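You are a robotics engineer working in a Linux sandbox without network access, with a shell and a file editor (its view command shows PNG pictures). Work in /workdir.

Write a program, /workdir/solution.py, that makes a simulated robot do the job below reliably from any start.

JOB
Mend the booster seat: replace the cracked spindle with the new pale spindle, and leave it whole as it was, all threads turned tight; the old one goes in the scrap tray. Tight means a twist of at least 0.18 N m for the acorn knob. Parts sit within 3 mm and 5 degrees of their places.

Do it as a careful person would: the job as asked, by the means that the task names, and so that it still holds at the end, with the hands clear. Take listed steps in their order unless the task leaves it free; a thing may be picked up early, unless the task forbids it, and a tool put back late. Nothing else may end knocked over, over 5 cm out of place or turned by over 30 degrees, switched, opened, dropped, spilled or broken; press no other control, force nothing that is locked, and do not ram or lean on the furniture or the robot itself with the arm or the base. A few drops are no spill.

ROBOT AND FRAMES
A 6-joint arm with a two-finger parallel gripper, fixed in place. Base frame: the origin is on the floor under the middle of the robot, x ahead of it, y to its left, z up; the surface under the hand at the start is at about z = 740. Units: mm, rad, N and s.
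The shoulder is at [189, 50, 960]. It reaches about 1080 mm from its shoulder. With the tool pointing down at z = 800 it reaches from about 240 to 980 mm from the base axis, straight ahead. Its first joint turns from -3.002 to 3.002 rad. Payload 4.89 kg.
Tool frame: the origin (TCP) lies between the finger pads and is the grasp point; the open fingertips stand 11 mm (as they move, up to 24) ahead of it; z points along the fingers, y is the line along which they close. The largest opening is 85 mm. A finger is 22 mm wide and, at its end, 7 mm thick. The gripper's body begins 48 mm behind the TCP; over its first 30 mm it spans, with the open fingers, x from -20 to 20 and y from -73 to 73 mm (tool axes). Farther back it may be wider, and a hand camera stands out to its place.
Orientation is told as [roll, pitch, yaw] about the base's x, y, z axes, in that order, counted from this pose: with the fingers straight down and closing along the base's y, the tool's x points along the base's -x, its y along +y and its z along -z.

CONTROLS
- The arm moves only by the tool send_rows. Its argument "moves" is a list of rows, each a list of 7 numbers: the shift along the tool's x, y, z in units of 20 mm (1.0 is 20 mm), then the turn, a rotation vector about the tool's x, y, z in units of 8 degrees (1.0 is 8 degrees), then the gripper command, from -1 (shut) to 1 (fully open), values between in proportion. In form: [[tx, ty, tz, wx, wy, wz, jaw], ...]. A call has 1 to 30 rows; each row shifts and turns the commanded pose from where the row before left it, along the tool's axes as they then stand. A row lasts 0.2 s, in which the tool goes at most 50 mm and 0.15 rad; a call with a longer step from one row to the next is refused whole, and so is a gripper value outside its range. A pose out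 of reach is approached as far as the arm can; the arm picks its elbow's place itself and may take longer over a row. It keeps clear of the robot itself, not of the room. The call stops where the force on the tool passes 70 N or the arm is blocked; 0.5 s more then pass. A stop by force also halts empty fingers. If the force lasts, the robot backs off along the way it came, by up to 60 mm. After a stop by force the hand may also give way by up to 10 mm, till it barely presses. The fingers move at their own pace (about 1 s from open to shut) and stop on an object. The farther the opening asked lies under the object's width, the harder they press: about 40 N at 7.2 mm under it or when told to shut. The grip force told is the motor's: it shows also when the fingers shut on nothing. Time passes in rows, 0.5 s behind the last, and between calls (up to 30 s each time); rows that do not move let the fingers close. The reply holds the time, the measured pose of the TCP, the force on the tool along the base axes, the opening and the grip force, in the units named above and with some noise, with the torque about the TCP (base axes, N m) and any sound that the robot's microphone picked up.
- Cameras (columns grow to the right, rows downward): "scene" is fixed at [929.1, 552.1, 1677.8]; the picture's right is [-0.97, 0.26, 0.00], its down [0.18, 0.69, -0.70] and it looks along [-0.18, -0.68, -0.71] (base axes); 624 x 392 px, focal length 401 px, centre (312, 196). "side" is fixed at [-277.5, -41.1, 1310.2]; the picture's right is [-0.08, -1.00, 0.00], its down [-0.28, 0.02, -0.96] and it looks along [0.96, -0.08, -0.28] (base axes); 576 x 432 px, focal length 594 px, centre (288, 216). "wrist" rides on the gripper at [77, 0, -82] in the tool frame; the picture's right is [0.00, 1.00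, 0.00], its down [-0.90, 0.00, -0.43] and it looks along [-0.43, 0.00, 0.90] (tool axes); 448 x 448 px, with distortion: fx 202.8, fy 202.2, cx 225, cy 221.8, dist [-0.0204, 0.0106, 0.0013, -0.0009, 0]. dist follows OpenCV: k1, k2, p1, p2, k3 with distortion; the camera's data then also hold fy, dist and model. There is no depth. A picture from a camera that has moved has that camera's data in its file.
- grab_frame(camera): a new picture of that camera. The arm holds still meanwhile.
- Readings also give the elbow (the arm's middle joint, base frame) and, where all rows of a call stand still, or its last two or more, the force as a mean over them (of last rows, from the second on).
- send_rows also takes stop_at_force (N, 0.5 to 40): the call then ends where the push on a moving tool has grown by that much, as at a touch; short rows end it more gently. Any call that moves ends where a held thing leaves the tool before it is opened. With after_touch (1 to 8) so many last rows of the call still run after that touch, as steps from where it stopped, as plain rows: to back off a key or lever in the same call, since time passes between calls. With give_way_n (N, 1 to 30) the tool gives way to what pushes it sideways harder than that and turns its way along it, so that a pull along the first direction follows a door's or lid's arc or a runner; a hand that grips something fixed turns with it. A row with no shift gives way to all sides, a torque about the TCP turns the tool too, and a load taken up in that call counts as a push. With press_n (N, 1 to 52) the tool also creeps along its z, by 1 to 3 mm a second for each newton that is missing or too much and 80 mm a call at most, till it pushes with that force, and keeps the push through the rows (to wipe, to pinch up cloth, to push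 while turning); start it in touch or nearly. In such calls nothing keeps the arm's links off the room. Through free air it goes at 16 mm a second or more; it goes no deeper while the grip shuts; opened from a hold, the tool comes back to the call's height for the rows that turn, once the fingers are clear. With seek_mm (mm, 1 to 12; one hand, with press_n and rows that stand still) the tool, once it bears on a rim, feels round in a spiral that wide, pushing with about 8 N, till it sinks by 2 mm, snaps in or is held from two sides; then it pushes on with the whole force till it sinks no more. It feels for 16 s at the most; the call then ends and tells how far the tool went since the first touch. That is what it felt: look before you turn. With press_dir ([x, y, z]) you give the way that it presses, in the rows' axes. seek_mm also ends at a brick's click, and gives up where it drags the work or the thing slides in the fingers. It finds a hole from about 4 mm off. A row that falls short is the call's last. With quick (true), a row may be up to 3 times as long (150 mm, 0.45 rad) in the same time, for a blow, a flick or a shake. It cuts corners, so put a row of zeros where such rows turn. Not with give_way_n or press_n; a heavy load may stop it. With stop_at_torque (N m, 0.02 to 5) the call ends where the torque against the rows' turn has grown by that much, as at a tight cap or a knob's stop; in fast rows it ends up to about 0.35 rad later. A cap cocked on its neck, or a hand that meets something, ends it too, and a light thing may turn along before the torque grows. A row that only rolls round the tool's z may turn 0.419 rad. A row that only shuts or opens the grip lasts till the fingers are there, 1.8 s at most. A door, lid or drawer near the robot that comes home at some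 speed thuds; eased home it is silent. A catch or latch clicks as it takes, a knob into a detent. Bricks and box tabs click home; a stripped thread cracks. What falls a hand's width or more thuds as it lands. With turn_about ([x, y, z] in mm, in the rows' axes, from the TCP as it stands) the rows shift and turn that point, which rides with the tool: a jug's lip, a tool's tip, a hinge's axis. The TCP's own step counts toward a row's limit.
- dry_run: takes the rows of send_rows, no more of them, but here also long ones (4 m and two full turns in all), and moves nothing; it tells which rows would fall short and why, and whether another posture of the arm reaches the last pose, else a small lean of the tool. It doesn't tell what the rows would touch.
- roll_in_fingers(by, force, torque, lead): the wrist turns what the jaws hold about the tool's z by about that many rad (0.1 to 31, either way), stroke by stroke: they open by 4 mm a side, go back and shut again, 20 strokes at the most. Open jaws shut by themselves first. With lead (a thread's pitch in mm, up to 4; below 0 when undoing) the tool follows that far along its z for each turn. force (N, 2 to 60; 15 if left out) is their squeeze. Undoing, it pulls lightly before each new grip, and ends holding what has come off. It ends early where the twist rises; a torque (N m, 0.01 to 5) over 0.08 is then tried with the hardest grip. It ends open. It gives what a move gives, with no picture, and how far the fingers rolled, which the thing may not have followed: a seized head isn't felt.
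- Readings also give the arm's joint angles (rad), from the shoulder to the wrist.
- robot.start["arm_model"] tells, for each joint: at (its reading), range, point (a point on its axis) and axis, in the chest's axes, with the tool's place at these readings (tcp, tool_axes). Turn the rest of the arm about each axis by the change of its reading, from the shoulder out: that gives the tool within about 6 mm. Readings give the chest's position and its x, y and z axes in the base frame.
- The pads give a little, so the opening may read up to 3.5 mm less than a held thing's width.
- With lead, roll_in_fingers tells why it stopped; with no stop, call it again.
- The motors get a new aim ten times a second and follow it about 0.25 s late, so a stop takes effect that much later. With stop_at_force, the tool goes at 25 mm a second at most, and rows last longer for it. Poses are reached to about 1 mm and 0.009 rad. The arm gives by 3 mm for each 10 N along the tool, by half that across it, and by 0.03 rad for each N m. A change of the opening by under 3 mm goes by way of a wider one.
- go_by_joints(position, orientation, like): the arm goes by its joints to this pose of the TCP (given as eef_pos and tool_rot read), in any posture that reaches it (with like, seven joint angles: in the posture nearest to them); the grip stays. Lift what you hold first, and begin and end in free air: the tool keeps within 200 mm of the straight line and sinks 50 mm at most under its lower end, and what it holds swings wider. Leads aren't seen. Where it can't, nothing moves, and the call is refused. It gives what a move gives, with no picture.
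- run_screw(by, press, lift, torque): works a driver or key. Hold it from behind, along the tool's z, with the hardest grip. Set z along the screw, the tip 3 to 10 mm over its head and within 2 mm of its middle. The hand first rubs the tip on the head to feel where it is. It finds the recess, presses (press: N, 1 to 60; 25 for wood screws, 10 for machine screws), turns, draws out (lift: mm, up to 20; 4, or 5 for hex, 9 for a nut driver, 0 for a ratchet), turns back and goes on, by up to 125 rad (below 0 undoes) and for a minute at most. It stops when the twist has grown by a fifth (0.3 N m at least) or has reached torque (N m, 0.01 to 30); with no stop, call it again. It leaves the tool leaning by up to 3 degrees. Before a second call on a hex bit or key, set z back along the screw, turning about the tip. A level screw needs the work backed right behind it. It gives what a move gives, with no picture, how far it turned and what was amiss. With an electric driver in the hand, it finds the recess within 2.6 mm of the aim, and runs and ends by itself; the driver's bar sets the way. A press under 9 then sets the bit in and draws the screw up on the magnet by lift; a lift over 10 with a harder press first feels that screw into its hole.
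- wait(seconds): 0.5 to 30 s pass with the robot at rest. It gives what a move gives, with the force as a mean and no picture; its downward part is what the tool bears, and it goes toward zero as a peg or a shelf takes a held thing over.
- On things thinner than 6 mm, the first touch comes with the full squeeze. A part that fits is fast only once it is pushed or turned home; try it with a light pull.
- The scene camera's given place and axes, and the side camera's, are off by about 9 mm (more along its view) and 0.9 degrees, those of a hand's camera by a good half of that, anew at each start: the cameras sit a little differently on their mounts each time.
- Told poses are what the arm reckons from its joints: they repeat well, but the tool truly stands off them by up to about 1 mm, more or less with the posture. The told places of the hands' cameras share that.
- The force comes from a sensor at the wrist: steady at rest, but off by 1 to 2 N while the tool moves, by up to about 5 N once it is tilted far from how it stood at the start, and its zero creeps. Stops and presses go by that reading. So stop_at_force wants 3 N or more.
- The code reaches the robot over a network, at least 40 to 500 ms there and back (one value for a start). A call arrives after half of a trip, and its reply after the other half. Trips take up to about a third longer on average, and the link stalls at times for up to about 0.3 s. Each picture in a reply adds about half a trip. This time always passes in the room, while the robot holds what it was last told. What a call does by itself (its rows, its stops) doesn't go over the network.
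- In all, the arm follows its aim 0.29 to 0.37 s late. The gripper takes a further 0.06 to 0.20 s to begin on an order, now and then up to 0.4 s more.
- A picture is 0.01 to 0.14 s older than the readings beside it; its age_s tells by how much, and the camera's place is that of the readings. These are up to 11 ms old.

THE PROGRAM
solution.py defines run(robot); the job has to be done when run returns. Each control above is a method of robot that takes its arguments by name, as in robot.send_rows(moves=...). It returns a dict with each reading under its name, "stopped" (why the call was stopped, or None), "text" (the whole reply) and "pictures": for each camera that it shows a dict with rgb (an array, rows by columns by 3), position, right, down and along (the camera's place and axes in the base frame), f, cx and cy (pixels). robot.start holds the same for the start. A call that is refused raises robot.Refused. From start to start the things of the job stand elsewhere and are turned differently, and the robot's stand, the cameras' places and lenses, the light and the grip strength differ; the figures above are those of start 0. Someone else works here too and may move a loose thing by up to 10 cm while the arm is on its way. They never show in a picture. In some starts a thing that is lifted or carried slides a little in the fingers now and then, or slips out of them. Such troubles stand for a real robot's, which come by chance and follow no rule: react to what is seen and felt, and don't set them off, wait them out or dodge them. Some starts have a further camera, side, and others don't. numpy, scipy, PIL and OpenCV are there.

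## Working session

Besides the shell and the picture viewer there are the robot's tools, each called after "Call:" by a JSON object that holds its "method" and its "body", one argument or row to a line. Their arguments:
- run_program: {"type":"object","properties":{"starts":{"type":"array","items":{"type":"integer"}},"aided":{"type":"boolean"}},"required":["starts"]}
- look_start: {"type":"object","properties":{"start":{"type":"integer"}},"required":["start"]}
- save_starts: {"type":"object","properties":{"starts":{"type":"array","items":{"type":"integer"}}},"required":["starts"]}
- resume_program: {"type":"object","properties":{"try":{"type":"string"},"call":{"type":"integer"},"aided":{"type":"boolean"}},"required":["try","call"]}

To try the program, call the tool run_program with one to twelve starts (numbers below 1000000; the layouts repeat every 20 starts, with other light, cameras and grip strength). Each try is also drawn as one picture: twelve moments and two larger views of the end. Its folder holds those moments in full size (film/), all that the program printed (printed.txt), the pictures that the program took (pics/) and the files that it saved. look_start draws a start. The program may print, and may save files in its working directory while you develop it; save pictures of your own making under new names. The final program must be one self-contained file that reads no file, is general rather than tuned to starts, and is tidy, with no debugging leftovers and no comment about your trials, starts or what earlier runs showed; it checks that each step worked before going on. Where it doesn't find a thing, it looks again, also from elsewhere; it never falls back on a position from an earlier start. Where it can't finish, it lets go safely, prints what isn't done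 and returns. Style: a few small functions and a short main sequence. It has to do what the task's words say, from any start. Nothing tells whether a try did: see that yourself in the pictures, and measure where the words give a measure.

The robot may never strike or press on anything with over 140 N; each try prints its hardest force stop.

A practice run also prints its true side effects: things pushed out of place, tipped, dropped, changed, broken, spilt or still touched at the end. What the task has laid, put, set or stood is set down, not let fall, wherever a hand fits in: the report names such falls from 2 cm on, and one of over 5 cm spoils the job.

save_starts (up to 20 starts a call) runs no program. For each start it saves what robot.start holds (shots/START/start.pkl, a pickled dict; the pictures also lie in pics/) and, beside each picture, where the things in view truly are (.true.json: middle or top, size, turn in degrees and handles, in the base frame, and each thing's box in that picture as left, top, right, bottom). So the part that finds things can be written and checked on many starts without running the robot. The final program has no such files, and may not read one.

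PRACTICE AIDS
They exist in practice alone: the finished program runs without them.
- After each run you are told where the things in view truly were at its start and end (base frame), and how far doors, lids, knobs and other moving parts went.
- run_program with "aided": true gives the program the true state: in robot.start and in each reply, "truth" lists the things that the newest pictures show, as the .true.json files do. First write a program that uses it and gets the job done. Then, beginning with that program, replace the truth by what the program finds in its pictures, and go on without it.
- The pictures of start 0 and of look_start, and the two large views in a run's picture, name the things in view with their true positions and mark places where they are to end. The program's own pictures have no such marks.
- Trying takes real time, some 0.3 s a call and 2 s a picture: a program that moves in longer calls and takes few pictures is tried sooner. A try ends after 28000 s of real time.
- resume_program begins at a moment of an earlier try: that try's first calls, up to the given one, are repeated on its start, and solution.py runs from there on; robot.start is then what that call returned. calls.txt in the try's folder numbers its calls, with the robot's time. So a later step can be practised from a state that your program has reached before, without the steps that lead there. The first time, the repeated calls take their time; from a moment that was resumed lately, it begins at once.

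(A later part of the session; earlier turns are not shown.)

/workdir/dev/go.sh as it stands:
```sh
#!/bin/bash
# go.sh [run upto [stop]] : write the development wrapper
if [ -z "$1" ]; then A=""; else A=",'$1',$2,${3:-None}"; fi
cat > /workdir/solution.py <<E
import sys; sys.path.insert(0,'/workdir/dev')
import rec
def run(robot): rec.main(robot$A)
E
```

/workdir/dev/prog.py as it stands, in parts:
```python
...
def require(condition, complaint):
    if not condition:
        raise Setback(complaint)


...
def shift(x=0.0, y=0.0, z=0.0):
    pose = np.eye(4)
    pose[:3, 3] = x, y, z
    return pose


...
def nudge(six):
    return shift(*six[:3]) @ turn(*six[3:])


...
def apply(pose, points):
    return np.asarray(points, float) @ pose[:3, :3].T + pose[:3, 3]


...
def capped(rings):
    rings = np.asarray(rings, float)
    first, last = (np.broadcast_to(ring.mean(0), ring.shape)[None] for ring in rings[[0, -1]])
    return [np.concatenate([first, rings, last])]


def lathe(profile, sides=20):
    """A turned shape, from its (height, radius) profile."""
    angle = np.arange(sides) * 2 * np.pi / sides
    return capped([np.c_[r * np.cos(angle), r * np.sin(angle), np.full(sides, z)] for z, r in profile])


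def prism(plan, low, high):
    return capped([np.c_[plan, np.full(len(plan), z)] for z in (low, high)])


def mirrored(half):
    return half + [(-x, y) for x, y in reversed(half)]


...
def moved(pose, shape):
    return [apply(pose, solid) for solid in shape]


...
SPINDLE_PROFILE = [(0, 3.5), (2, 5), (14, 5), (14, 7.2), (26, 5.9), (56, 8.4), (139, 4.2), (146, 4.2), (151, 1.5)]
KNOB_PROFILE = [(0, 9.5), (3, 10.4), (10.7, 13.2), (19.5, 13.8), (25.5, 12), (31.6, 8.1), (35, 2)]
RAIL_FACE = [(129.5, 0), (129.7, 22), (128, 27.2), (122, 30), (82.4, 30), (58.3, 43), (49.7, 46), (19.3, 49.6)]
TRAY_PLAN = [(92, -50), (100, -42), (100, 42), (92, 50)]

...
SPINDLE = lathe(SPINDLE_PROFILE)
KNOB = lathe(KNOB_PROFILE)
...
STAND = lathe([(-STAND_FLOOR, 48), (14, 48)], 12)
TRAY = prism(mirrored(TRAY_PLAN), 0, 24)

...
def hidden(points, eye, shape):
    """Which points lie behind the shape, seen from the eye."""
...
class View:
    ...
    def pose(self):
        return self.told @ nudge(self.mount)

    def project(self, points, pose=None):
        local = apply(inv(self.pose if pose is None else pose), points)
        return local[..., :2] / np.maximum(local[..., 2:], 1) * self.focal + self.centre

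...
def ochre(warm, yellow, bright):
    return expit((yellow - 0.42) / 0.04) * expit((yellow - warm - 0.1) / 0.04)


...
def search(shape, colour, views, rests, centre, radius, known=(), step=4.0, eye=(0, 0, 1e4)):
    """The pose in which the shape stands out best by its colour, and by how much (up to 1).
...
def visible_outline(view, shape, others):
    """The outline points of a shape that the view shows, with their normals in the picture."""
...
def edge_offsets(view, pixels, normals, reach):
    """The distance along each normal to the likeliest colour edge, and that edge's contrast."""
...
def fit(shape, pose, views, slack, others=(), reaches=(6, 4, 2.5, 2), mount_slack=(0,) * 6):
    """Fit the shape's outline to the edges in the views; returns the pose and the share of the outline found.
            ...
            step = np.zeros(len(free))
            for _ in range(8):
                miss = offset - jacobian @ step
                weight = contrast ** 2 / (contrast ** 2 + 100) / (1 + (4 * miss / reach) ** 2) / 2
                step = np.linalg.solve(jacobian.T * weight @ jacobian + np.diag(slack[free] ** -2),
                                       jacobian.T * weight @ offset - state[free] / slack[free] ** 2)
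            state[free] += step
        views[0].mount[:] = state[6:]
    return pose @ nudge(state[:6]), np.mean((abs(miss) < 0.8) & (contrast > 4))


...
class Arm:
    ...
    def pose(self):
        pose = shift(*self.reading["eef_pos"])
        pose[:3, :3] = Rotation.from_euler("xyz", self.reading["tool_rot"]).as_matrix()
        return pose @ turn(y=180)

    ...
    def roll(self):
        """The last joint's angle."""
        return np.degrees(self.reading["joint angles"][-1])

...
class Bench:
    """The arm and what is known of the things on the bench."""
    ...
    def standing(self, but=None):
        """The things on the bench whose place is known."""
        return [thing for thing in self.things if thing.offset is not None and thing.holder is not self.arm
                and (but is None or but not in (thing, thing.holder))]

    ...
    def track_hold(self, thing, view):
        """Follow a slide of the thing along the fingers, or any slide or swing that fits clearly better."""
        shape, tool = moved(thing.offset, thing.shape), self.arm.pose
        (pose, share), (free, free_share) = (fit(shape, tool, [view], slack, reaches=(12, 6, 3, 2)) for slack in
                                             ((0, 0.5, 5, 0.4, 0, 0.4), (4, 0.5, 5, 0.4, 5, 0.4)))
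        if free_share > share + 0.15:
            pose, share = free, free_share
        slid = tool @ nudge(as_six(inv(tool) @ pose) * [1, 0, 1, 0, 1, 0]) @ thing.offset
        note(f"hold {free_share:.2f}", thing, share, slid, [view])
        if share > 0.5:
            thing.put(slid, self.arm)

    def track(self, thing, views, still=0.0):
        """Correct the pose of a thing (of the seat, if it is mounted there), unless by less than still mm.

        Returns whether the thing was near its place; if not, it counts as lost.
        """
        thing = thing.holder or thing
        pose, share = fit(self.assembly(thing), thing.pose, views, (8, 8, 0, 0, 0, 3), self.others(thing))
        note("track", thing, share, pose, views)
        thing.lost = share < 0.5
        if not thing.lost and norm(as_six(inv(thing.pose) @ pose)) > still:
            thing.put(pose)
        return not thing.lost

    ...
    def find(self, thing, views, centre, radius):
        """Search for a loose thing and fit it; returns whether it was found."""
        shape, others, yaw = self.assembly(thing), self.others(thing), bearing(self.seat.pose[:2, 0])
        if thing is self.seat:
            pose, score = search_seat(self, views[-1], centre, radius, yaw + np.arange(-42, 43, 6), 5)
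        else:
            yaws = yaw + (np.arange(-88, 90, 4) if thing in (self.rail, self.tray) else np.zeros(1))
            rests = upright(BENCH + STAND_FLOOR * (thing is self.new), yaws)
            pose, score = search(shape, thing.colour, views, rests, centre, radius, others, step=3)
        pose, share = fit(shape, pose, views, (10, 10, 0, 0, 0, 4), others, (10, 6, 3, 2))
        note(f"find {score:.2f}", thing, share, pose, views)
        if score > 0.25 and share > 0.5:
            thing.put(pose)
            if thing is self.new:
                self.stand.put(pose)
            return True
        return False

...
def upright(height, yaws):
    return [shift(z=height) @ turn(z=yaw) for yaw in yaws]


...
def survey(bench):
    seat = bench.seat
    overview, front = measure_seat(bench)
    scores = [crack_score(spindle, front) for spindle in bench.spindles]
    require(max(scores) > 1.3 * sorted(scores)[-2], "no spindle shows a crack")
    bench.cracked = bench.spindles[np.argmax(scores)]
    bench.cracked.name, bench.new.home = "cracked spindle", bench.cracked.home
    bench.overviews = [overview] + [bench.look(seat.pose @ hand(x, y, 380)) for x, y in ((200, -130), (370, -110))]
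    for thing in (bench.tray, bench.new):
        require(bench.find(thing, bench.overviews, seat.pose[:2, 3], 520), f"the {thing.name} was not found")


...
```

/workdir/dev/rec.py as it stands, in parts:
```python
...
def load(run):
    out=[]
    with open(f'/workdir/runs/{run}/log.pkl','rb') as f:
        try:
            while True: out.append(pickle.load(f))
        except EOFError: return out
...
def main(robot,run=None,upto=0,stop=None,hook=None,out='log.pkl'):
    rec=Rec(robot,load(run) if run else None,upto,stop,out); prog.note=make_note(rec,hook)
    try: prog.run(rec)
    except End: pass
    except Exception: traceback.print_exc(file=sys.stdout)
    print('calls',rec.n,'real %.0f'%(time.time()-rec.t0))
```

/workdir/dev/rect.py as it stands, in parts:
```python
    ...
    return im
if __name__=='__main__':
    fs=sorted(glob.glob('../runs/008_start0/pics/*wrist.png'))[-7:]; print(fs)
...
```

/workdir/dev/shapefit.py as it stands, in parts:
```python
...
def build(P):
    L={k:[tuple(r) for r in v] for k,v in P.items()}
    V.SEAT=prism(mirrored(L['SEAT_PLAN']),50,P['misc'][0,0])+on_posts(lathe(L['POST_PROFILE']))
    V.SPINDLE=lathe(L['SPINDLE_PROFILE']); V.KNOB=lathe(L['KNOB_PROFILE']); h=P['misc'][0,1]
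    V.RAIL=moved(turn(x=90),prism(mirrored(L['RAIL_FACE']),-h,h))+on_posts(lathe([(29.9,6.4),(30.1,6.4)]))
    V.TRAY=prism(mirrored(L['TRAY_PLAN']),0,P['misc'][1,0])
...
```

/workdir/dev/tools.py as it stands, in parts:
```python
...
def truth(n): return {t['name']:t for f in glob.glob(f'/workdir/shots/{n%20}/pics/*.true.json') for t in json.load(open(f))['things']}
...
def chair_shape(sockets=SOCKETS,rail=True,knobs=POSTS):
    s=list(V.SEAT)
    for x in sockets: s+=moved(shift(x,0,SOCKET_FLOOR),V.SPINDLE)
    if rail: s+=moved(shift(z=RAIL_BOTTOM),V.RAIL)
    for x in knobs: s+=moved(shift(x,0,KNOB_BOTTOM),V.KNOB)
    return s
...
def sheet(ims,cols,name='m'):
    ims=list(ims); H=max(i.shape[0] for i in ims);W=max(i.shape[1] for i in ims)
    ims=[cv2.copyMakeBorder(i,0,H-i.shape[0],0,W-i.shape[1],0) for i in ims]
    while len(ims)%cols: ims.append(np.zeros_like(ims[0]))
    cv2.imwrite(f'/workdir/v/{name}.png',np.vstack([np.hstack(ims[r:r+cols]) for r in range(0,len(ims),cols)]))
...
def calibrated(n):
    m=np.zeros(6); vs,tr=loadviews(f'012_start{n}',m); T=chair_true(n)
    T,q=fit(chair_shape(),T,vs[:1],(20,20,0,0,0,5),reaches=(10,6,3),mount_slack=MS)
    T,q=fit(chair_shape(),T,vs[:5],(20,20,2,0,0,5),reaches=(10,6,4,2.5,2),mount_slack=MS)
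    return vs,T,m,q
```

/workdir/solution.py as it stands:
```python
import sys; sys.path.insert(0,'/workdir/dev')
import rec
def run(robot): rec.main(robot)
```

```bash
cd /workdir/dev; cp prog.py prog_v3.py; cat > harvest.py <<'E'
# harvest.py run... : replay with the current prog and keep every noted fit in data/RUN.pkl
import rec,prog,io,contextlib,sys,os,copy
from tools import *
os.makedirs('data',exist_ok=True)
B=[]; init=prog.Bench.__init__
def keep(s,r): init(s,r); B.append(s)
prog.Bench.__init__=keep
for run in sys.argv[1:]:
    out=[]; memo={}
    def hook(r,tag,thing,share,pose,views):
        if not views: return
        b=B[-1]; vs=[]
        for v in views:
            w=copy.copy(v); w.rgb=memo.setdefault(id(v.rgb),(v.rgb,np.uint8(v.rgb.round())))[1]; w.mount=v.mount.copy(); w.blind=list(v.blind); vs.append(w)
        out.append(dict(n=r.n,tag=tag,name=thing.name,share=share,pose=pose,prior=thing.pose if thing.offset is not None else None,views=vs,truth=r.truth,tool=b.arm.pose,seat=b.seat.pose,
           others=[(t.name,t.pose) for t in b.standing(thing)],parts=[(t.name,t.offset) for t in b.things if t.holder is thing]))
    L=rec.load(run)
    with contextlib.redirect_stdout(io.StringIO()) as o: rec.main(None,run,len(L)-1,None,hook,None)
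    print(run,len(out),'MISMATCH' in o.getvalue()); pickle.dump(out,open(f'data/{run}.pkl','wb'))
E
python3 harvest.py 021_start{3,4,5} & python3 harvest.py 021_start{6,7,12}; wait
cat >> tools.py <<'E'
def data(pat='*'):
    out=[]
    for f in sorted(glob.glob(f'/workdir/dev/data/{pat}.pkl')):
        for d in pickle.load(open(f,'rb')):
            d['run']=f.split('/')[-1][:-4]
            for v in d['views']:
                if v.rgb.dtype==np.uint8: v.rgb=v.rgb.view(U8)
            out.append(d)
    return out
class U8(np.ndarray): pass
def views_of(d):
    import copy
    vs=[copy.copy(v) for v in d['views']]
    for v in vs: v.rgb=np.asarray(v.rgb,np.float32); v.mount=v.mount.copy()
    return vs
def shape_of(name): return V.KNOB if 'knob' in name else V.SPINDLE if 'spindle' in name else getattr(V,name.upper())
def others_of(d): return [s for n,p in d['others'] for s in moved(p,shape_of(n))]
def assembly_of(d): return shape_of(d['name'])+[s for n,p in d['parts'] for s in moved(p,shape_of(n))]
def crop(view,shape,others=(),size=360,pad=1.25,gam=.8):
    px=view.project(np.concatenate([s.reshape(-1,3) for s in shape])).clip(0,447); c=(px.max(0)+px.min(0))/2; h=max((px.max(0)-px.min(0)).max()*pad/2,12); s=size/(2*h)
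    M=np.array([[s,0,size/2-s*c[0]],[0,s,size/2-s*c[1]]])
    im=cv2.warpAffine((255*(view.rgb[:,:,::-1]/255)**gam).astype(np.uint8),M,(size,size),flags=cv2.INTER_CUBIC)
    p,n=visible_outline(view,shape,others)
    if len(p):
        px=view.project(p); o,cc=edge_offsets(view,px,n,2)
        for q,oo,k in zip(px,o,cc): cv2.circle(im,tuple(np.round((M@np.r_[q,1])*8).astype(int)),9,(0,255,0) if abs(oo)<.8 and k>4 else (255,128,0),-1,cv2.LINE_AA,3)
    return im
E
python3 - <<'E'
from tools import *
D=data(); ims=[]
print({t['name']:t['size'] for t in truth(3).values() if 'size' in t},{t['name']:t.get('size') for d in D for t in d['truth']})
for d in D:
    if d['run'][-2:] in('t3','t6','t5') and ((d['name']=='tray' and d['n']<172 and d['n']>100) or (d['name']=='left knob' and d['tag']=='track') or (d['name']=='new spindle' and d['n']<20)):
        v=views_of(d)[1 if d['n']<20 else 0]; ims.append(crop(v,moved(d['pose'],shape_of(d['name'])),others_of(d),300))
sheet(ims,6)
E
```

```text
021_start6 75 False
021_start7 20 False
021_start12 69 False
021_start3 99 False
021_start4 67 False
021_start5 75 False
{'dark spindle': [18.0, 18.0, 151.0], 'pale spindle': [18.0, 18.0, 151.0], 'comb rail': [260.0, 22.0, 50.0], 'acorn knob': [28.0, 28.0, 35.0], 'cracked spindle': [18.0, 18.0, 151.0], 'scrap': [194.0, 94.0]} {'dark spindle': [18.0, 18.0, 151.0], 'pale spindle': [18.0, 18.0, 151.0], 'comb rail': [260.0, 22.0, 50.0], 'acorn knob': [28.0, 28.0, 35.0], 'cracked spindle': [18.0, 18.0, 151.0], 'scrap': [194.0, 94.0], 'booster seat': [282.0, 218.0, 241.0], 'spindle stand': [70.0, 70.0, 24.0], 'scrap tray': [200.0, 100.0, 25.0], 'leaflet': [420.0, 193.0, 265.0]}
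```

View /workdir/v/m.png

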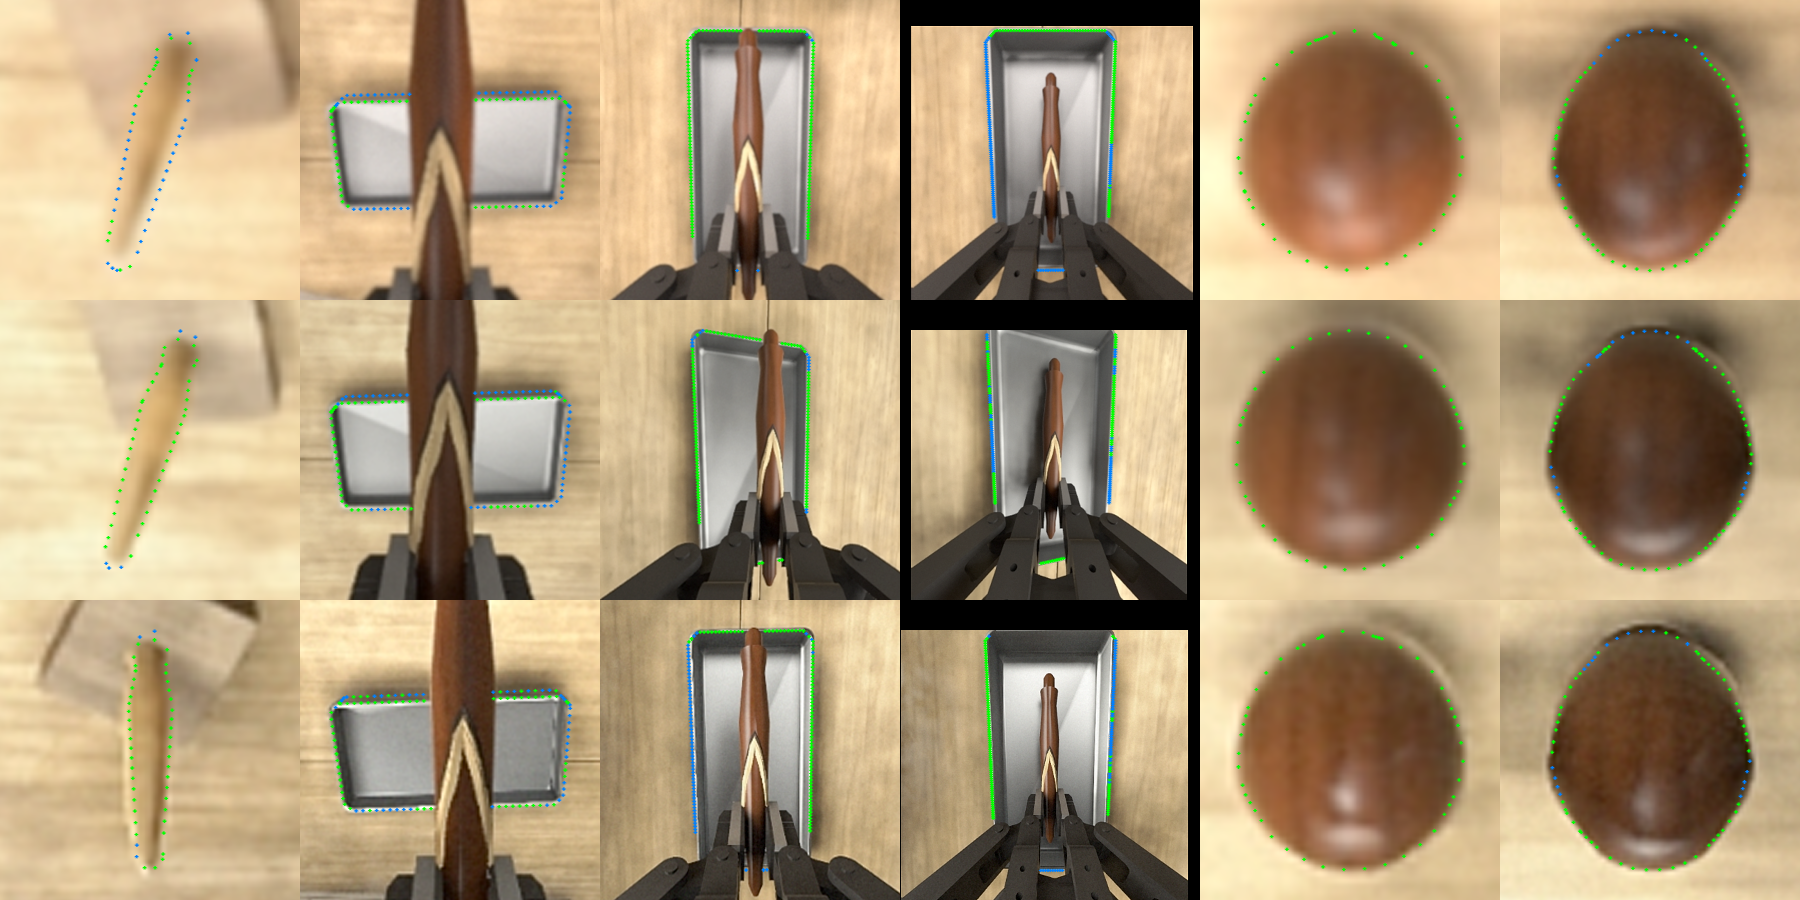

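```bash
cd /workdir/dev; cat > refit.py <<'E'
from tools import *
D=data()
def verts(shape): return np.concatenate([s.reshape(-1,3) for s in shape])
def edges(shape):
    E=[];o=0
    for s in shape:
        i=o+np.arange(s.shape[0]*s.shape[1]).reshape(s.shape[:2]); o+=i.size
        E+=[np.c_[i[:-1].ravel(),i[1:].ravel()],np.c_[i.ravel(),np.roll(i,-1,1).ravel()]]
    return np.concatenate(E)
def onedge(p,vs,E):
    a=vs[E[:,0]];d=vs[E[:,1]]-a;l=(d*d).sum(1)+1e-9
    t=(((p[:,None]-a)*d).sum(2)/l).clip(0,1); k=norm(p[:,None]-a-t[...,None]*d,axis=2).argmin(1)
    return E[k],t[np.arange(len(p)),k]
def refit(build,x0,sig,obs,slack,its=4,reach=2.5):
    x0=np.array(x0,float).ravel(); sig=np.array(sig,float).ravel()+1e-4; x=x0.copy(); poses=[d['pose'] for d in obs]; free=np.flatnonzero(slack)
    for it in range(its):
        A=np.diag(sig**-2.); b=-(x-x0)/sig**2; qs=[]
        for i,d in enumerate(obs):
            sh=build(x,d); v0=verts(sh); E=edges(sh); Dv=np.array([(verts(build(x+.01*np.eye(len(x))[k],d))-v0)*100 for k in range(len(x))])
            vs=views_of(d); oth=others_of(d); T,q=fit(sh,poses[i],vs,slack,oth,(3,2)); poses[i]=T; qs.append(q); Js=[];os_=[];ws=[]
            for v in vs:
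                p,nn=visible_outline(v,moved(T,sh),oth)
                if not len(p): continue
                l=apply(inv(T),p); e,t=onedge(l,v0,E); px=v.project(p); o,c=edge_offsets(v,px,nn,reach)
                G=np.stack([((v.project(apply(T,l+.01*np.eye(3)[k]))-px)*nn).sum(1)*100 for k in range(3)],1)
                J=((Dv[:,e[:,0]]*(1-t)[:,None]+Dv[:,e[:,1]]*t[:,None])*G).sum(2).T
                N=[((v.project(apply(T@nudge(.01*np.eye(6)[k]),l))-px)*nn).sum(1)*100 for k in free]
                Js.append(np.c_[J,np.array(N).T]); os_.append(o); ws.append(c**2/(c**2+100)/(1+(o/1.)**2))
            if not Js: continue
            J=np.vstack(Js);o=np.concatenate(os_);w=np.concatenate(ws)/10; H=J.T*w@J; g=J.T*w@o; K=len(x)
            Hn=inv(H[K:,K:]+np.diag(np.array(slack,float)[free]**-2)); A+=H[:K,:K]-H[:K,K:]@Hn@H[K:,:K]; b+=g[:K]-H[:K,K:]@Hn@g[K:]
        x=x+np.linalg.solve(A,b); print('share mean %.2f min %.2f'%(np.mean(qs),min(qs)),flush=True)
    return x
def show(x): print([tuple(r) for r in x.reshape(-1,2).round(1).tolist()])
if __name__=='__main__':
    K0=[(0,10.5),(3,11),(7,12.5),(11,13.6),(15,14),(19.5,13.9),(25,12.3),(29,10),(32.5,6.8),(35,2)]
    obs=[d for d in D if 'knob' in d['name'] and d['tag'][:4] in('trac','find') and d['share']>.6]
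    show(refit(lambda x,d:lathe(x.reshape(-1,2)),K0,[(0,1.)]*len(K0),obs,(3,3,0,0,0,0)))
    def tray(x,d):
        def plan(l,w,c): return mirrored([(l-c,-w),(l,c-w),(l,w-c),(l-c,w)])
        return capped([np.c_[plan(x[0],x[1],x[4]),np.zeros(8)],np.c_[plan(x[2],x[3],x[4]),np.full(8,x[5])]])
    obs=[d for d in D if d['name']=='tray' and d['n']<173]
    print(refit(tray,(93,43,100,50,5,25),(3,3,2,2,2,1),obs,(5,5,0,0,0,2)))
E
python3 refit.py
```

```text
share mean 0.89 min 0.67
share mean 0.94 min 0.72
share mean 0.94 min 0.72
share mean 0.94 min 0.80
[(-0.0, 10.5), (3.0, 10.8), (7.0, 12.2), (11.0, 13.2), (15.0, 13.6), (19.5, 13.9), (25.0, 12.0), (29.0, 9.9), (32.5, 7.2), (35.0, 2.0)]
share mean 0.69 min 0.41
share mean 0.76 min 0.53
share mean 0.78 min 0.44
share mean 0.79 min 0.50
[92.82 39.89 98.43 49.2   4.95 25.21]
```

```bash
cd /workdir/dev; cat > t2.py <<'E'
from tools import *
D=data()
def chroma(v):
    level=np.log(cv2.GaussianBlur(v.rgb,(0,0),.7)+3); return np.dstack([level[...,0]-level[...,1],level[...,1]-level[...,2],v.rgb[...,1]])
def stats(vs,T):
    out=[]
    for v in vs:
        C=chroma(v); p=apply(T,[(0,0,z) for z in range(25,140,4)]); ok=~hidden(p,v.pose[:3,3],v.blind); px=v.project(p[ok]).round().astype(int); px=px[((px>8)&(px<440)).all(1)]
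        if len(px)<8: continue
        a=C[px[:,1],px[:,0]]; d=(px[-1]-px[0])[::-1]*[1,-1]; d=(d/norm(d)*9).round().astype(int)
        q=np.r_[px+d,px-d].clip(0,447); b=C[q[:,1],q[:,0]]; out.append(np.r_[np.median(a,0),np.median(b,0),np.median(C[40:260].reshape(-1,3),0)])
    return out
seen=set()
for d in D:
    if d['name']=='new spindle' and d['tag'][:4]=='find' and (d['run'],d['n']>100) not in seen:
        seen.add((d['run'],d['n']>100))
        for s in stats(views_of(d),d['pose']): print(d['run'][4:],d['tag'],s)
for n in (0,1,2,8,9):
    vs,T,m,q=calibrated(n); t=truth(n)['pale spindle']
    for s in stats(vs[5:7],shift(*t['centre'][:2],750)): print(n,s)
E
python3 t2.py
```

```text
start12 find 0.36 [  0.31   0.47  82.     0.13   0.2  173.     0.12   0.2  123.  ]
start12 find 0.36 [  0.27   0.44 105.     0.14   0.19 155.     0.11   0.19 124.  ]
start12 find 0.36 [  0.25   0.44 117.     0.15   0.19 145.5    0.14   0.19 152.  ]
start12 find 0.33 [  0.26   0.43 100.     0.14   0.15 135.5    0.13   0.2  118.  ]
start3 find 0.40 [  0.19   0.36 169.     0.13   0.27 217.     0.19   0.28 150.  ]
start3 find 0.40 [  0.29   0.49 140.     0.17   0.26 205.     0.11   0.25 141.  ]
start3 find 0.40 [  0.26   0.44 175.     0.2    0.31 186.     0.13   0.26 178.  ]
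start3 find 0.45 [  0.27   0.46 158.     0.19   0.26 173.5    0.18   0.29 165.  ]
start4 find 0.30 [  0.25   0.47 127.     0.11   0.22 203.     0.11   0.21 128.  ]
start4 find 0.30 [  0.24   0.44 133.     0.12   0.21 192.5    0.11   0.21 126.  ]
start4 find 0.30 [  0.2    0.37 170.     0.13   0.22 172.     0.13   0.21 151.  ]
start4 find 0.21 [  0.2    0.36 162.     0.12   0.17 156.5    0.14   0.23 162.  ]
start5 find 0.56 [  0.28   0.55 141.     0.09   0.26 231.     0.08   0.24 167.  ]
start5 find 0.56 [  0.25   0.51 156.     0.11   0.26 210.     0.08   0.23 139.  ]
start5 find 0.56 [  0.25   0.48 156.     0.14   0.29 180.     0.13   0.24 151.  ]
start5 find 0.57 [  0.23   0.48 143.     0.13   0.24 156.5    0.14   0.28 175.  ]
start6 find 0.61 [  0.35   0.65  96.     0.15   0.32 203.5    0.14   0.25 153.  ]
start6 find 0.61 [  0.26   0.51 125.     0.17   0.32 163.     0.09   0.22 155.  ]
start6 find 0.61 [  0.28   0.55 125.     0.17   0.34 143.     0.13   0.23 182.  ]
start6 find 0.57 [  0.26   0.5  119.     0.16   0.28 141.5    0.16   0.31 161.  ]
start7 find 0.15 [  0.32   0.34  86.     0.5    0.46  66.5    0.05   0.12 161.  ]
start7 find 0.15 [  0.23   0.37 161.     0.12   0.19 191.5    0.05   0.13 155.  ]
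start7 find 0.15 [  0.22   0.37 176.     0.14   0.21 174.     0.1    0.15 190.  ]
0 [  0.26   0.54 128.11   0.14   0.25 130.18   0.11   0.25 163.02]
0 [  0.25   0.52 142.     0.12   0.25 146.5    0.13   0.29 191.57]
1 [  0.04   0.14 238.02   0.13   0.2  176.14   0.12   0.21 159.36]
1 [  0.02   0.14 237.61   0.14   0.21 163.34   0.14   0.26 182.35]
2 [  0.21   0.39 182.     0.14   0.21 151.5    0.1    0.22 182.19]
2 [  0.23   0.43 141.67   0.15   0.21 128.16   0.13   0.23 178.  ]
8 [  0.18   0.42 180.     0.13   0.26 134.5    0.1    0.25 164.29]
8 [  0.22   0.48 137.42   0.13   0.24 127.9    0.12   0.26 183.59]
9 [  0.28   0.55 141.49   0.19   0.28 150.33   0.15   0.3  171.46]
9 [  0.28   0.53 137.     0.19   0.31 162.     0.19   0.32 187.92]
```

```bash
cd /workdir/dev; python3 - <<'E'
s=open('prog.py').read()
s=s.replace("KNOB_PROFILE = [(0, 9.5), (3, 10.4), (10.7, 13.2), (19.5, 13.8), (25.5, 12), (31.6, 8.1), (35, 2)]","KNOB_PROFILE = [(0, 10.5), (3, 10.8), (10, 13.1), (15, 13.8), (19.5, 13.9), (25, 12.1), (29, 9.9), (32.5, 7.1), (35, 2)]")
s=s.replace("TRAY_PLAN = [(92, -50), (100, -42), (100, 42), (92, 50)]","TRAY_PLAN = [(93.5, -49.2), (98.5, -44.2), (98.5, 44.2), (93.5, 49.2)]")
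s=s.replace("TRAY = prism(mirrored(TRAY_PLAN), 0, 24)","TRAY = prism(mirrored(TRAY_PLAN), 0, 25, (0.92, 0.82))")
s=s.replace('''def prism(plan, low, high):
    return capped([np.c_[plan, np.full(len(plan), z)] for z in (low, high)])''','''def prism(plan, low, high, taper=1):
    return capped([np.c_[np.multiply(plan, scale), np.full(len(plan), z)] for z, scale in ((low, taper), (high, 1))])''')
s=s.replace('''    return pose @ nudge(state[:6]), np.mean((abs(miss) < 0.8) & (contrast > 4))''','''    distance = np.concatenate([norm(apply(now, points) - view.pose[:3, 3], axis=1) for view, points, _ in seen])
    return pose @ nudge(state[:6]), np.mean((abs(miss) < np.maximum(0.8, 120 / distance)) & (contrast > 4))''')
open('prog.py','w').write(s)
E
cat > t3.py <<'E'
from tools import *
D=data()
def o1(w,y,b): return np.clip((y-.15)/.35,0,1)*expit((y-w-.06)/.025)
def o2(w,y,b): return expit((y-cv2.GaussianBlur(y,(0,0),12)-.07)/.025)*expit((y-w-.07)/.025)
def o3(w,y,b): return expit((y-np.median(y[:260])-.15)/.035)*expit((y-w-.09)/.025)
cases=[]; seen=set()
for d in D:
    if d['name']=='new spindle' and d['tag'][:4]=='find' and (d['run'],d['n']>100) not in seen:
        seen.add((d['run'],d['n']>100)); cases.append((d['run'][4:]+str(d['n']>100)[0],views_of(d),d['pose'],others_of(d),d['seat']))
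for n in (0,1,2,8,9):
    vs,T,m,q=calibrated(n); t=truth(n)['pale spindle']; cases.append((n,[vs[0]]+vs[5:7],shift(*t['centre'][:2],750),moved(T,chair_shape()),T))
for name,vs,T,oth,seat in cases:
    print(name,end=': ')
    for c in (ochre,o1,o2,o3):
        p,s=search(SPINDLE,c,vs,upright(750,[0]),seat[:2,3],520,oth,step=3)
        f,sf=search(SPINDLE,c,vs,upright(750,[0]),seat[:2,3],520,oth+moved(T,lathe([(0,25),(160,20)])),step=3)
        q=fit(SPINDLE,p,vs,(10,10,0,0,0,0),oth,(10,6,3,2))[1]; qf=fit(SPINDLE,f,vs,(10,10,0,0,0,0),oth,(10,6,3,2))[1]
        print('%3.0f %.2f/%.2f (%.2f/%.2f)'%(norm((p-T)[:2,3]),s,q,sf,qf),end=' | ')
    print()
E
python3 t3.py
```

```text
start12F:   1 0.37/0.81 (0.16/0.44) |   1 0.54/0.81 (0.10/0.44) |   1 0.70/0.81 (0.18/0.18) |   1 0.65/0.81 (0.15/0.44) | 
start12T:   3 0.35/0.93 (0.17/0.65) |   3 0.52/0.93 (0.13/0.61) |   3 0.68/0.93 (0.16/0.29) |   3 0.62/0.93 (0.17/0.65) | 
start3F:   1 0.41/0.72 (0.22/0.32) |   4 0.38/0.74 (0.27/0.36) |   4 0.54/0.74 (0.33/0.29) |   1 0.50/0.72 (0.27/0.37) | 
start3T:   3 0.47/0.88 (0.17/0.82) |   3 0.47/0.88 (0.18/0.37) |   3 0.63/0.88 (0.22/0.47) |   3 0.53/0.88 (0.17/0.82) | 
start4F:   1 0.27/0.86 (0.17/0.43) |   1 0.40/0.86 (0.12/0.00) |   1 0.59/0.86 (0.29/0.48) |   1 0.52/0.86 (0.15/0.44) | 
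start4T:   4 0.22/0.80 (0.17/0.38) |   1 0.40/0.80 (0.08/0.41) |   4 0.62/0.86 (0.15/0.38) |   4 0.39/0.80 (0.17/0.38) | 
start5F:   2 0.56/0.88 (0.16/0.46) |   2 0.46/0.88 (0.20/0.65) |   2 0.67/0.88 (0.25/0.47) |   2 0.62/0.88 (0.14/0.46) | 
start5T:   3 0.57/0.94 (0.16/0.56) |   3 0.47/0.94 (0.14/0.46) |   3 0.65/0.94 (0.23/0.46) |   3 0.59/0.94 (0.16/0.56) | 
start6F:   1 0.60/0.84 (0.33/0.48) |   1 0.39/0.84 (0.35/0.48) |   1 0.67/0.84 (0.38/0.47) |   1 0.47/0.84 (0.35/0.48) | 
start6T:   2 0.57/0.91 (0.16/0.58) |   2 0.41/0.91 (0.13/0.59) |   2 0.64/0.91 (0.15/0.58) |   2 0.59/0.91 (0.17/0.58) | 
start7F:   5 0.16/0.77 (0.14/0.36) |   5 0.37/0.77 (0.16/0.34) |   5 0.62/0.77 (0.29/0.32) |   5 0.52/0.77 (0.26/0.38) | 
0:   1 0.64/0.77 (0.12/0.43) |   1 0.45/0.77 (0.24/0.31) |   1 0.70/0.77 (0.49/0.53) |   1 0.59/0.77 (0.20/0.48) | 
1:   9 0.27/0.63 (0.16/0.49) |   7 0.39/0.63 (0.18/0.44) |   7 0.56/0.63 (0.46/0.27) |   7 0.34/0.63 (0.22/0.42) | 
2:   1 0.40/0.79 (0.16/0.52) |   1 0.48/0.79 (0.11/0.48) |   1 0.63/0.79 (0.23/0.35) |   1 0.59/0.79 (0.14/0.43) | 
8:   4 0.50/0.68 (0.14/0.34) |   4 0.41/0.68 (0.15/0.38) |   4 0.61/0.68 (0.29/0.50) |   4 0.56/0.68 (0.22/0.39) | 
9:   1 0.57/0.79 (0.10/0.38) |   1 0.38/0.79 (0.20/0.65) |   1 0.64/0.79 (0.31/0.65) |   1 0.58/0.79 (0.16/0.38) | 
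```

```bash
cd /workdir/dev; python3 - <<'E'
s=open('prog.py').read()
s=s.replace('''    return expit((yellow - 0.42) / 0.04) * expit((yellow - warm - 0.1) / 0.04)''','''    around = cv2.GaussianBlur(yellow, (0, 0), 12)
    return expit((yellow - around - 0.07) / 0.025) * expit((yellow - warm - 0.07) / 0.025)''')
s=s.replace("        if free_share > share + 0.15:","        if free_share > share + 0.15 and (thing.shape is not KNOB or share < 0.5):")
s=s.replace("        if score > 0.25 and share > 0.5:","        if score > 0.35 and share > 0.45:")
s=s.replace('''        require(bench.find(thing, bench.overviews, seat.pose[:2, 3], 520), f"the {thing.name} was not found")''','''        found = any(bench.find(thing, bench.overviews, seat.pose[:2, 3], radius) for radius in (400, 600))
        require(found, f"the {thing.name} was not found")''')
s=s.replace("thing.lost = share < 0.5","thing.lost = share < (0.35 if thing is self.tray else 0.5)")
open('prog.py','w').write(s)
E
cp prog.py prog_v4.py; ./go.sh
```

```text
(no output)
```

Call:
{"method": "run_program", "body": {
  "starts": [0,7,8,9,10,11,13,14,15,16,17,18],
  "aided": true
}}

```text
start 0: the program ran to its end; ended at 730 s after 344 calls; force stops 0; side effects: none; picture: runs/022_start0/film.png
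truly, at the start (base frame, mm): dark spindle middle [729.0, -145.0, 875.0], turned -135.0 degrees; pale spindle middle [541.0, -445.0, 825.0], turned -127.0 degrees; dark spindle middle [670.0, -204.0, 875.0], turned -135.0 degrees; dark spindle middle [640.0, -234.0, 875.0], turned -135.0 degrees; comb rail middle [684.0, -190.0, 964.0], turned -135.0 degrees; acorn knob middle [759.0, -115.0, 986.0], turned -135.0 degrees; acorn knob middle [610.0, -264.0, 986.0], turned -135.0 degrees; cracked spindle middle [699.0, -175.0, 875.0], turned -135.0 degrees; scrap top [891.0, 42.0, 744.0], turned -133.0 degrees
truly, at the end (base frame, mm): dark spindle middle [729.0, -145.0, 875.0], turned -135.0 degrees; pale spindle middle [699.0, -175.0, 875.0], turned -127.0 degrees; dark spindle middle [670.0, -205.0, 875.0], turned -135.0 degrees; dark spindle middle [640.0, -234.0, 875.0], turned -135.0 degrees; comb rail middle [684.0, -189.0, 964.0], turned -135.0 degrees; acorn knob middle [758.0, -115.0, 986.0], turned 157.0 degrees; acorn knob middle [610.0, -264.0, 986.0], turned 154.0 degrees; cracked spindle middle [888.0, 45.0, 752.0], turned -40.0 degrees; scrap top [890.0, 44.0, 744.0], turned -132.0 degrees; booster seat middle [628.0, -134.0, 860.0], turned -135.0 degrees; scrap tray middle [890.0, 44.0, 752.0], turned -132.0 degrees; leaflet middle [1040.0, -105.0, 873.0], turned -146.0 degrees
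0.1 -0.1  0.7] tilt 0 dyaw 0.6
224 418s mate rail 0.00  [ 0.8  0.3 -0.2]
230 428s find 0.87 left knob 1.00 err [-0.2  0.1  0.5] tilt 0
230 428s room left knob 0.00  [ 20.   20.   20.   20.   17.6  20.   11.  -99. ]
235 434s track left knob 0.95 err [-0.3 -0.2  0.5] tilt 0
239 439s track left knob 0.95 err [-0.2 -0.3  0.5] tilt 0
243 446s hold 0.76 left knob 0.88 err [-0.  -0.2  0.7] tilt 1 [-0.  -0.3  0. ]
245 449s hold 0.81 left knob 0.84 err [ 0.  -0.  -0.1] tilt 1 [0.  0.5 0. ]
245 449s track seat 0.75 err [-0.   0.4  0.7] tilt 0 dyaw 0.4
249 455s lowered left knob 5.67 
251 459s hold 0.81 left knob 0.84 err [0.2 0.1 0.5] tilt 0 [ 0.  -1.1 -0. ]
251 459s track seat 0.69 err [0.1 0.6 0.7] tilt 0 dyaw 0.7
251 459s mate left knob 0.00  [ 0.5 -0.   5.7]
 # 279 roll_in_fingers the twist at the wrist rose to the torque asked for [] 5.777
 # 280 roll_in_fingers the twist at the wrist rose to the torque asked for [] 0.0
286 580s find 0.88 right knob 1.00 err [-0.2  0.4  0.5] tilt 0
286 580s room right knob 0.00  [ 20.  20.  20.  20.  20.  20.  20. -99.]
291 587s track right knob 0.92 err [-0.1  0.5  0.5] tilt 0
295 592s track right knob 0.96 err [-0.   0.4  0.5] tilt 0
299 598s hold 0.72 right knob 0.73 err [-0.5 -0.2  0.2] tilt 0 [ 0.  -0.3  0. ]
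301 601s hold 0.94 right knob 0.90 err [ 0.3 -0.1 -0.2] tilt 0 [ 0. -0.  0.]
301 601s track seat 0.75 err [ 0.2 -0.9  0.7] tilt 0 dyaw 0.5
305 607s lowered right knob 5.84 
307 610s hold 0.90 right knob 0.88 err [ 0.4 -0.6 -0.4] tilt 0 [ 0.   0.4 -0. ]
307 610s track seat 0.77 err [-0.9 -0.2  0.7] tilt 0 dyaw 0.2
307 610s mate right knob 0.00  [ 0.5 -0.4  4.9]
 # 336 roll_in_fingers the twist at the wrist rose to the torque asked for [] 4.904
 # 337 roll_in_fingers the twist at the wrist rose to the torque asked for [] 0.0
344 730s track seat 0.92 err [ 0.2 -0.1  0.7] tilt 0 dyaw 0.5
344 730s inspect new spindle 1.00 err [-0.1 -2.4  0.7] tilt 0 [0.  0.  0.  1.4 0.2 0. ]
344 730s inspect rail 0.92 err [0.2 0.4 0.3] tilt 0 dyaw 0.5 [ 0. -0.  0.  0.  0.  0.]
344 730s inspect right knob 0.83 err [-0.2  0.7  1. ] tilt 0 [ 0.   0.   0.3  0.   0.  -0. ]
344 730s inspect left knob 0.85 err [-0.2 -0.6  1. ] tilt 0 [-0.   0.   0.3  0.   0.  -0. ]
344 730s inspect spindle 0.95 err [ 0.1 -1.3  0.7] tilt 0 [ 0.   0.   0.   0.3 -0.  -0. ]
344 730s inspect spindle 1.00 err [-0.1 -1.3  0.7] tilt 0 [-0.   0.   0.   0.3 -0.   0. ]
344 730s inspect spindle 1.00 err [0.2 0.2 0.7] tilt 0 [-0.   0.   0.   0.1 -0.  -0. ]
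calls 344 real 910

start 7: the program ran to its end; ended at 666 s after 342 calls; force stops 0; side effects: none; picture: runs/022_start7/film.png
truly, at the start (base frame, mm): dark spindle middle [729.0, -286.0, 875.0], turned -135.0 degrees; pale spindle middle [660.0, -505.0, 825.0], turned -155.0 degrees; dark spindle middle [670.0, -346.0, 875.0], turned -135.0 degrees; dark spindle middle [640.0, -375.0, 875.0], turned -135.0 degrees; comb rail middle [685.0, -331.0, 964.0], turned -135.0 degrees; acorn knob middle [759.0, -257.0, 986.0], turned -135.0 degrees; acorn knob middle [610.0, -405.0, 986.0], turned -135.0 degrees; cracked spindle middle [699.0, -316.0, 875.0], turned -135.0 degrees; scrap top [891.0, -99.0, 744.0], turned -133.0 degrees; booster seat middle [629.0, -275.0, 860.0], turned -135.0 degrees
truly, at the end (base frame, mm): dark spindle middle [730.0, -286.0, 875.0], turned -135.0 degrees; pale spindle middle [700.0, -316.0, 875.0], turned 161.0 degrees; dark spindle middle [671.0, -346.0, 875.0], turned -135.0 degrees; dark spindle middle [641.0, -375.0, 875.0], turned -135.0 degrees; comb rail middle [686.0, -331.0, 964.0], turned -135.0 degrees; acorn knob middle [760.0, -256.0, 986.0], turned 158.0 degrees; acorn knob middle [611.0, -405.0, 986.0], turned 151.0 degrees; cracked spindle middle [889.0, -101.0, 752.0], turned 137.0 degrees; scrap top [891.0, -99.0, 744.0], turned -133.0 degrees; booster seat middle [629.0, -275.0, 860.0], turned -135.0 degrees; scrap tray middle [891.0, -99.0, 752.0], turned -133.0 degrees; spindle stand middle [660.0, -505.0, 752.0], turned -155.0 degrees
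.6] tilt 0 dyaw -0.2
225 384s mate rail 0.00  [ 0.1  0.7 -0. ]
231 393s find 0.88 left knob 1.00 err [-0.5 -0.7  0.5] tilt 0
231 393s room left knob 0.00  [20.  20.  20.  20.   9.6 20.  20.  20. ]
236 398s track left knob 0.92 err [-0.4 -1.3  0.5] tilt 0
240 402s track left knob 0.99 err [-0.4 -1.5  0.5] tilt 0
244 409s hold 0.88 left knob 0.83 err [ 0.1 -0.6 -0.5] tilt 0 [-0.   0.5  0. ]
246 412s hold 0.88 left knob 0.71 err [ 0.2  0.2 -1. ] tilt 0 [ 0.   0.3 -0. ]
246 412s track seat 0.83 err [ 0.1 -0.6 -0.6] tilt 0 dyaw -0.1
250 417s lowered left knob 6.15 
252 421s hold 0.74 left knob 0.79 err [-0.2  0.5 -1. ] tilt 0 [-0.  -0.7 -0. ]
252 421s track seat 0.77 err [-0.2 -0.7 -0.6] tilt 0 dyaw 0.0
252 421s mate left knob 0.00  [-0.8  0.4  5.6]
 # 279 roll_in_fingers the twist at the wrist rose to the torque asked for [] 4.922
 # 280 roll_in_fingers the twist at the wrist rose to the torque asked for [] 0.0
286 528s find 0.89 right knob 1.00 err [-0.9 -1.   0.5] tilt 0
286 528s room right knob 0.00  [20. 20. 20. 20. 20. 20. 20. 20.]
291 534s track right knob 0.90 err [-1.  -1.7  0.5] tilt 0
295 538s track right knob 0.97 err [-0.9 -1.7  0.5] tilt 0
299 544s hold 0.88 right knob 0.89 err [ 0.5 -1.4  0.1] tilt 0 [-0.  -0.2  0. ]
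301 547s hold 0.77 right knob 0.80 err [ 0.1 -0.1 -0.4] tilt 0 [0.  0.4 0. ]
301 547s track seat 0.84 err [-0.3 -0.3 -0.6] tilt 0 dyaw -0.0
305 552s lowered right knob 6.40 
307 556s hold 0.82 right knob 0.84 err [-0.3  0.2 -1. ] tilt 0 [ 0. -0.  0.]
307 556s track seat 0.79 err [-0.6 -0.  -0.6] tilt 0 dyaw 0.1
307 556s mate right knob 0.00  [-0.4  0.7  5.6]
 # 334 roll_in_fingers the twist at the wrist rose to the torque asked for [] 4.939
 # 335 roll_in_fingers the twist at the wrist rose to the torque asked for [] 0.0
342 666s track seat 0.92 err [-0.3 -0.1 -0.6] tilt 0 dyaw 0.1
342 666s inspect new spindle 0.89 err [-0.5 -1.2 -0.6] tilt 0 [-0.   0.   0.   0.6 -0.3 -0. ]
342 666s inspect rail 0.92 err [ 0.3 -1.  -1.3] tilt 0 dyaw 0.1 [ 0.   0.  -0.2  0.   0.  -0. ]
342 666s inspect right knob 0.73 err [-0.  -0.1 -2.5] tilt 0 [-0.   0.  -1.9  0.   0.  -0. ]
342 666s inspect left knob 0.61 err [ 0.7 -0.4 -2.8] tilt 0 [ 0.   0.  -2.2  0.   0.  -0. ]
342 666s inspect spindle 1.00 err [ 0.4 -0.4 -0.6] tilt 0 [-0.   0.   0.  -0.   0.1 -0. ]
342 666s inspect spindle 1.00 err [ 0.2 -0.9 -0.6] tilt 0 [ 0.   0.   0.  -0.   0.1 -0. ]
342 666s inspect spindle 1.00 err [ 0.5 -0.1 -0.6] tilt 0 [-0.   0.   0.  -0.1  0.1 -0. ]
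calls 342 real 835

start 8: the program ran to its end; ended at 753 s after 346 calls; force stops 0; side effects: none; picture: runs/022_start8/film.png
truly, at the start (base frame, mm): dark spindle middle [658.0, -216.0, 875.0], turned -135.0 degrees; pale spindle middle [462.0, -399.0, 825.0], turned -149.0 degrees; dark spindle middle [599.0, -275.0, 875.0], turned -135.0 degrees; dark spindle middle [569.0, -305.0, 875.0], turned -135.0 degrees; comb rail middle [614.0, -260.0, 964.0], turned -135.0 degrees; acorn knob middle [688.0, -186.0, 986.0], turned -135.0 degrees; acorn knob middle [540.0, -334.0, 986.0], turned -135.0 degrees; cracked spindle middle [629.0, -245.0, 875.0], turned -135.0 degrees; scrap top [820.0, -28.0, 744.0], turned -133.0 degrees; booster seat middle [558.0, -204.0, 860.0], turned -135.0 degrees; spindle stand middle [462.0, -399.0, 752.0], turned -149.0 degrees
truly, at the end (base frame, mm): dark spindle middle [658.0, -217.0, 875.0], turned -135.0 degrees; pale spindle middle [627.0, -247.0, 875.0], turned -150.0 degrees; dark spindle middle [598.0, -276.0, 875.0], turned -135.0 degrees; dark spindle middle [568.0, -306.0, 875.0], turned -135.0 degrees; comb rail middle [613.0, -261.0, 964.0], turned -135.0 degrees; acorn knob middle [687.0, -188.0, 986.0], turned 152.0 degrees; acorn knob middle [538.0, -335.0, 986.0], turned 150.0 degrees; cracked spindle middle [821.0, -26.0, 752.0], turned -42.0 degrees; scrap top [820.0, -28.0, 744.0], turned -133.0 degrees; booster seat middle [557.0, -205.0, 860.0], turned -135.0 degrees; scrap tray middle [820.0, -28.0, 752.0], turned -133.0 degrees; spindle stand middle [462.0, -399.0, 752.0], turned -149.0 degrees; leaflet middle [969.0, -206.0, 873.0], turned -150.0 degrees
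00  [0.2 0.3 0.4]
233 433s find 0.88 left knob 0.70 err [-0.8  0.2  0.5] tilt 0
233 433s room left knob 0.00  [ 20.  20.  20.  20.  20. -99.  20.  20.]
236 437s track left knob 0.92 err [0.1 0.6 0.5] tilt 0
240 442s track left knob 0.92 err [-0.2  0.7  0.5] tilt 0
244 450s hold 0.74 left knob 0.61 err [-0.5  0.  -0.6] tilt 0 [ 0. -0.  0.]
246 453s hold 0.83 left knob 0.76 err [-0.8 -0.7  0.1] tilt 0 [-0.  -0.7  0. ]
246 453s track seat 0.73 err [-0.  -0.3  1. ] tilt 0 dyaw 0.1
250 459s lowered left knob 5.98 
252 463s hold 0.81 left knob 0.80 err [ 1.1 -0.5  0.2] tilt 0 [-0.  -0.1  0. ]
252 463s track seat 0.64 err [ 0.  -0.4  1. ] tilt 0 dyaw 0.0
252 463s mate left knob 0.00  [0.2 0.2 5.2]
 # 281 roll_in_fingers the twist at the wrist rose to the torque asked for [] 5.061
 # 282 roll_in_fingers the twist at the wrist rose to the torque asked for [] 0.716
 # 283 roll_in_fingers the twist at the wrist rose to the torque asked for [] 0.0
289 603s find 0.89 right knob 0.65 err [-0.4  0.2  0.5] tilt 0
289 603s room right knob 0.00  [20. 20. 20. 20. 20. 20. 20. 20.]
294 610s track right knob 0.92 err [0.2 0.7 0.5] tilt 0
298 615s track right knob 0.88 err [0.  1.  0.5] tilt 0
302 622s hold 0.87 right knob 0.69 err [ 0.6  0.5 -1.2] tilt 1 [-0.   1.2  0. ]
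304 624s hold 0.73 right knob 0.77 err [-0.2 -0.9  0.3] tilt 0 [ 0.  -1.4 -0. ]
304 624s track seat 0.69 err [-0.2  0.3  1. ] tilt 0 dyaw -0.2
308 630s lowered right knob 5.79 
310 634s hold 0.79 right knob 0.85 err [ 0.2 -0.3 -0.4] tilt 0 [0.  0.4 0. ]
310 634s track seat 0.67 err [-0.2  0.4  1. ] tilt 0 dyaw -0.5
310 634s mate right knob 0.00  [ 0.5 -0.8  4.6]
 # 338 roll_in_fingers the twist at the wrist rose to the torque asked for [] 4.8
 # 339 roll_in_fingers the twist at the wrist rose to the torque asked for [] 0.0
346 753s track seat 0.81 err [0.4 0.3 1. ] tilt 0 dyaw -0.4
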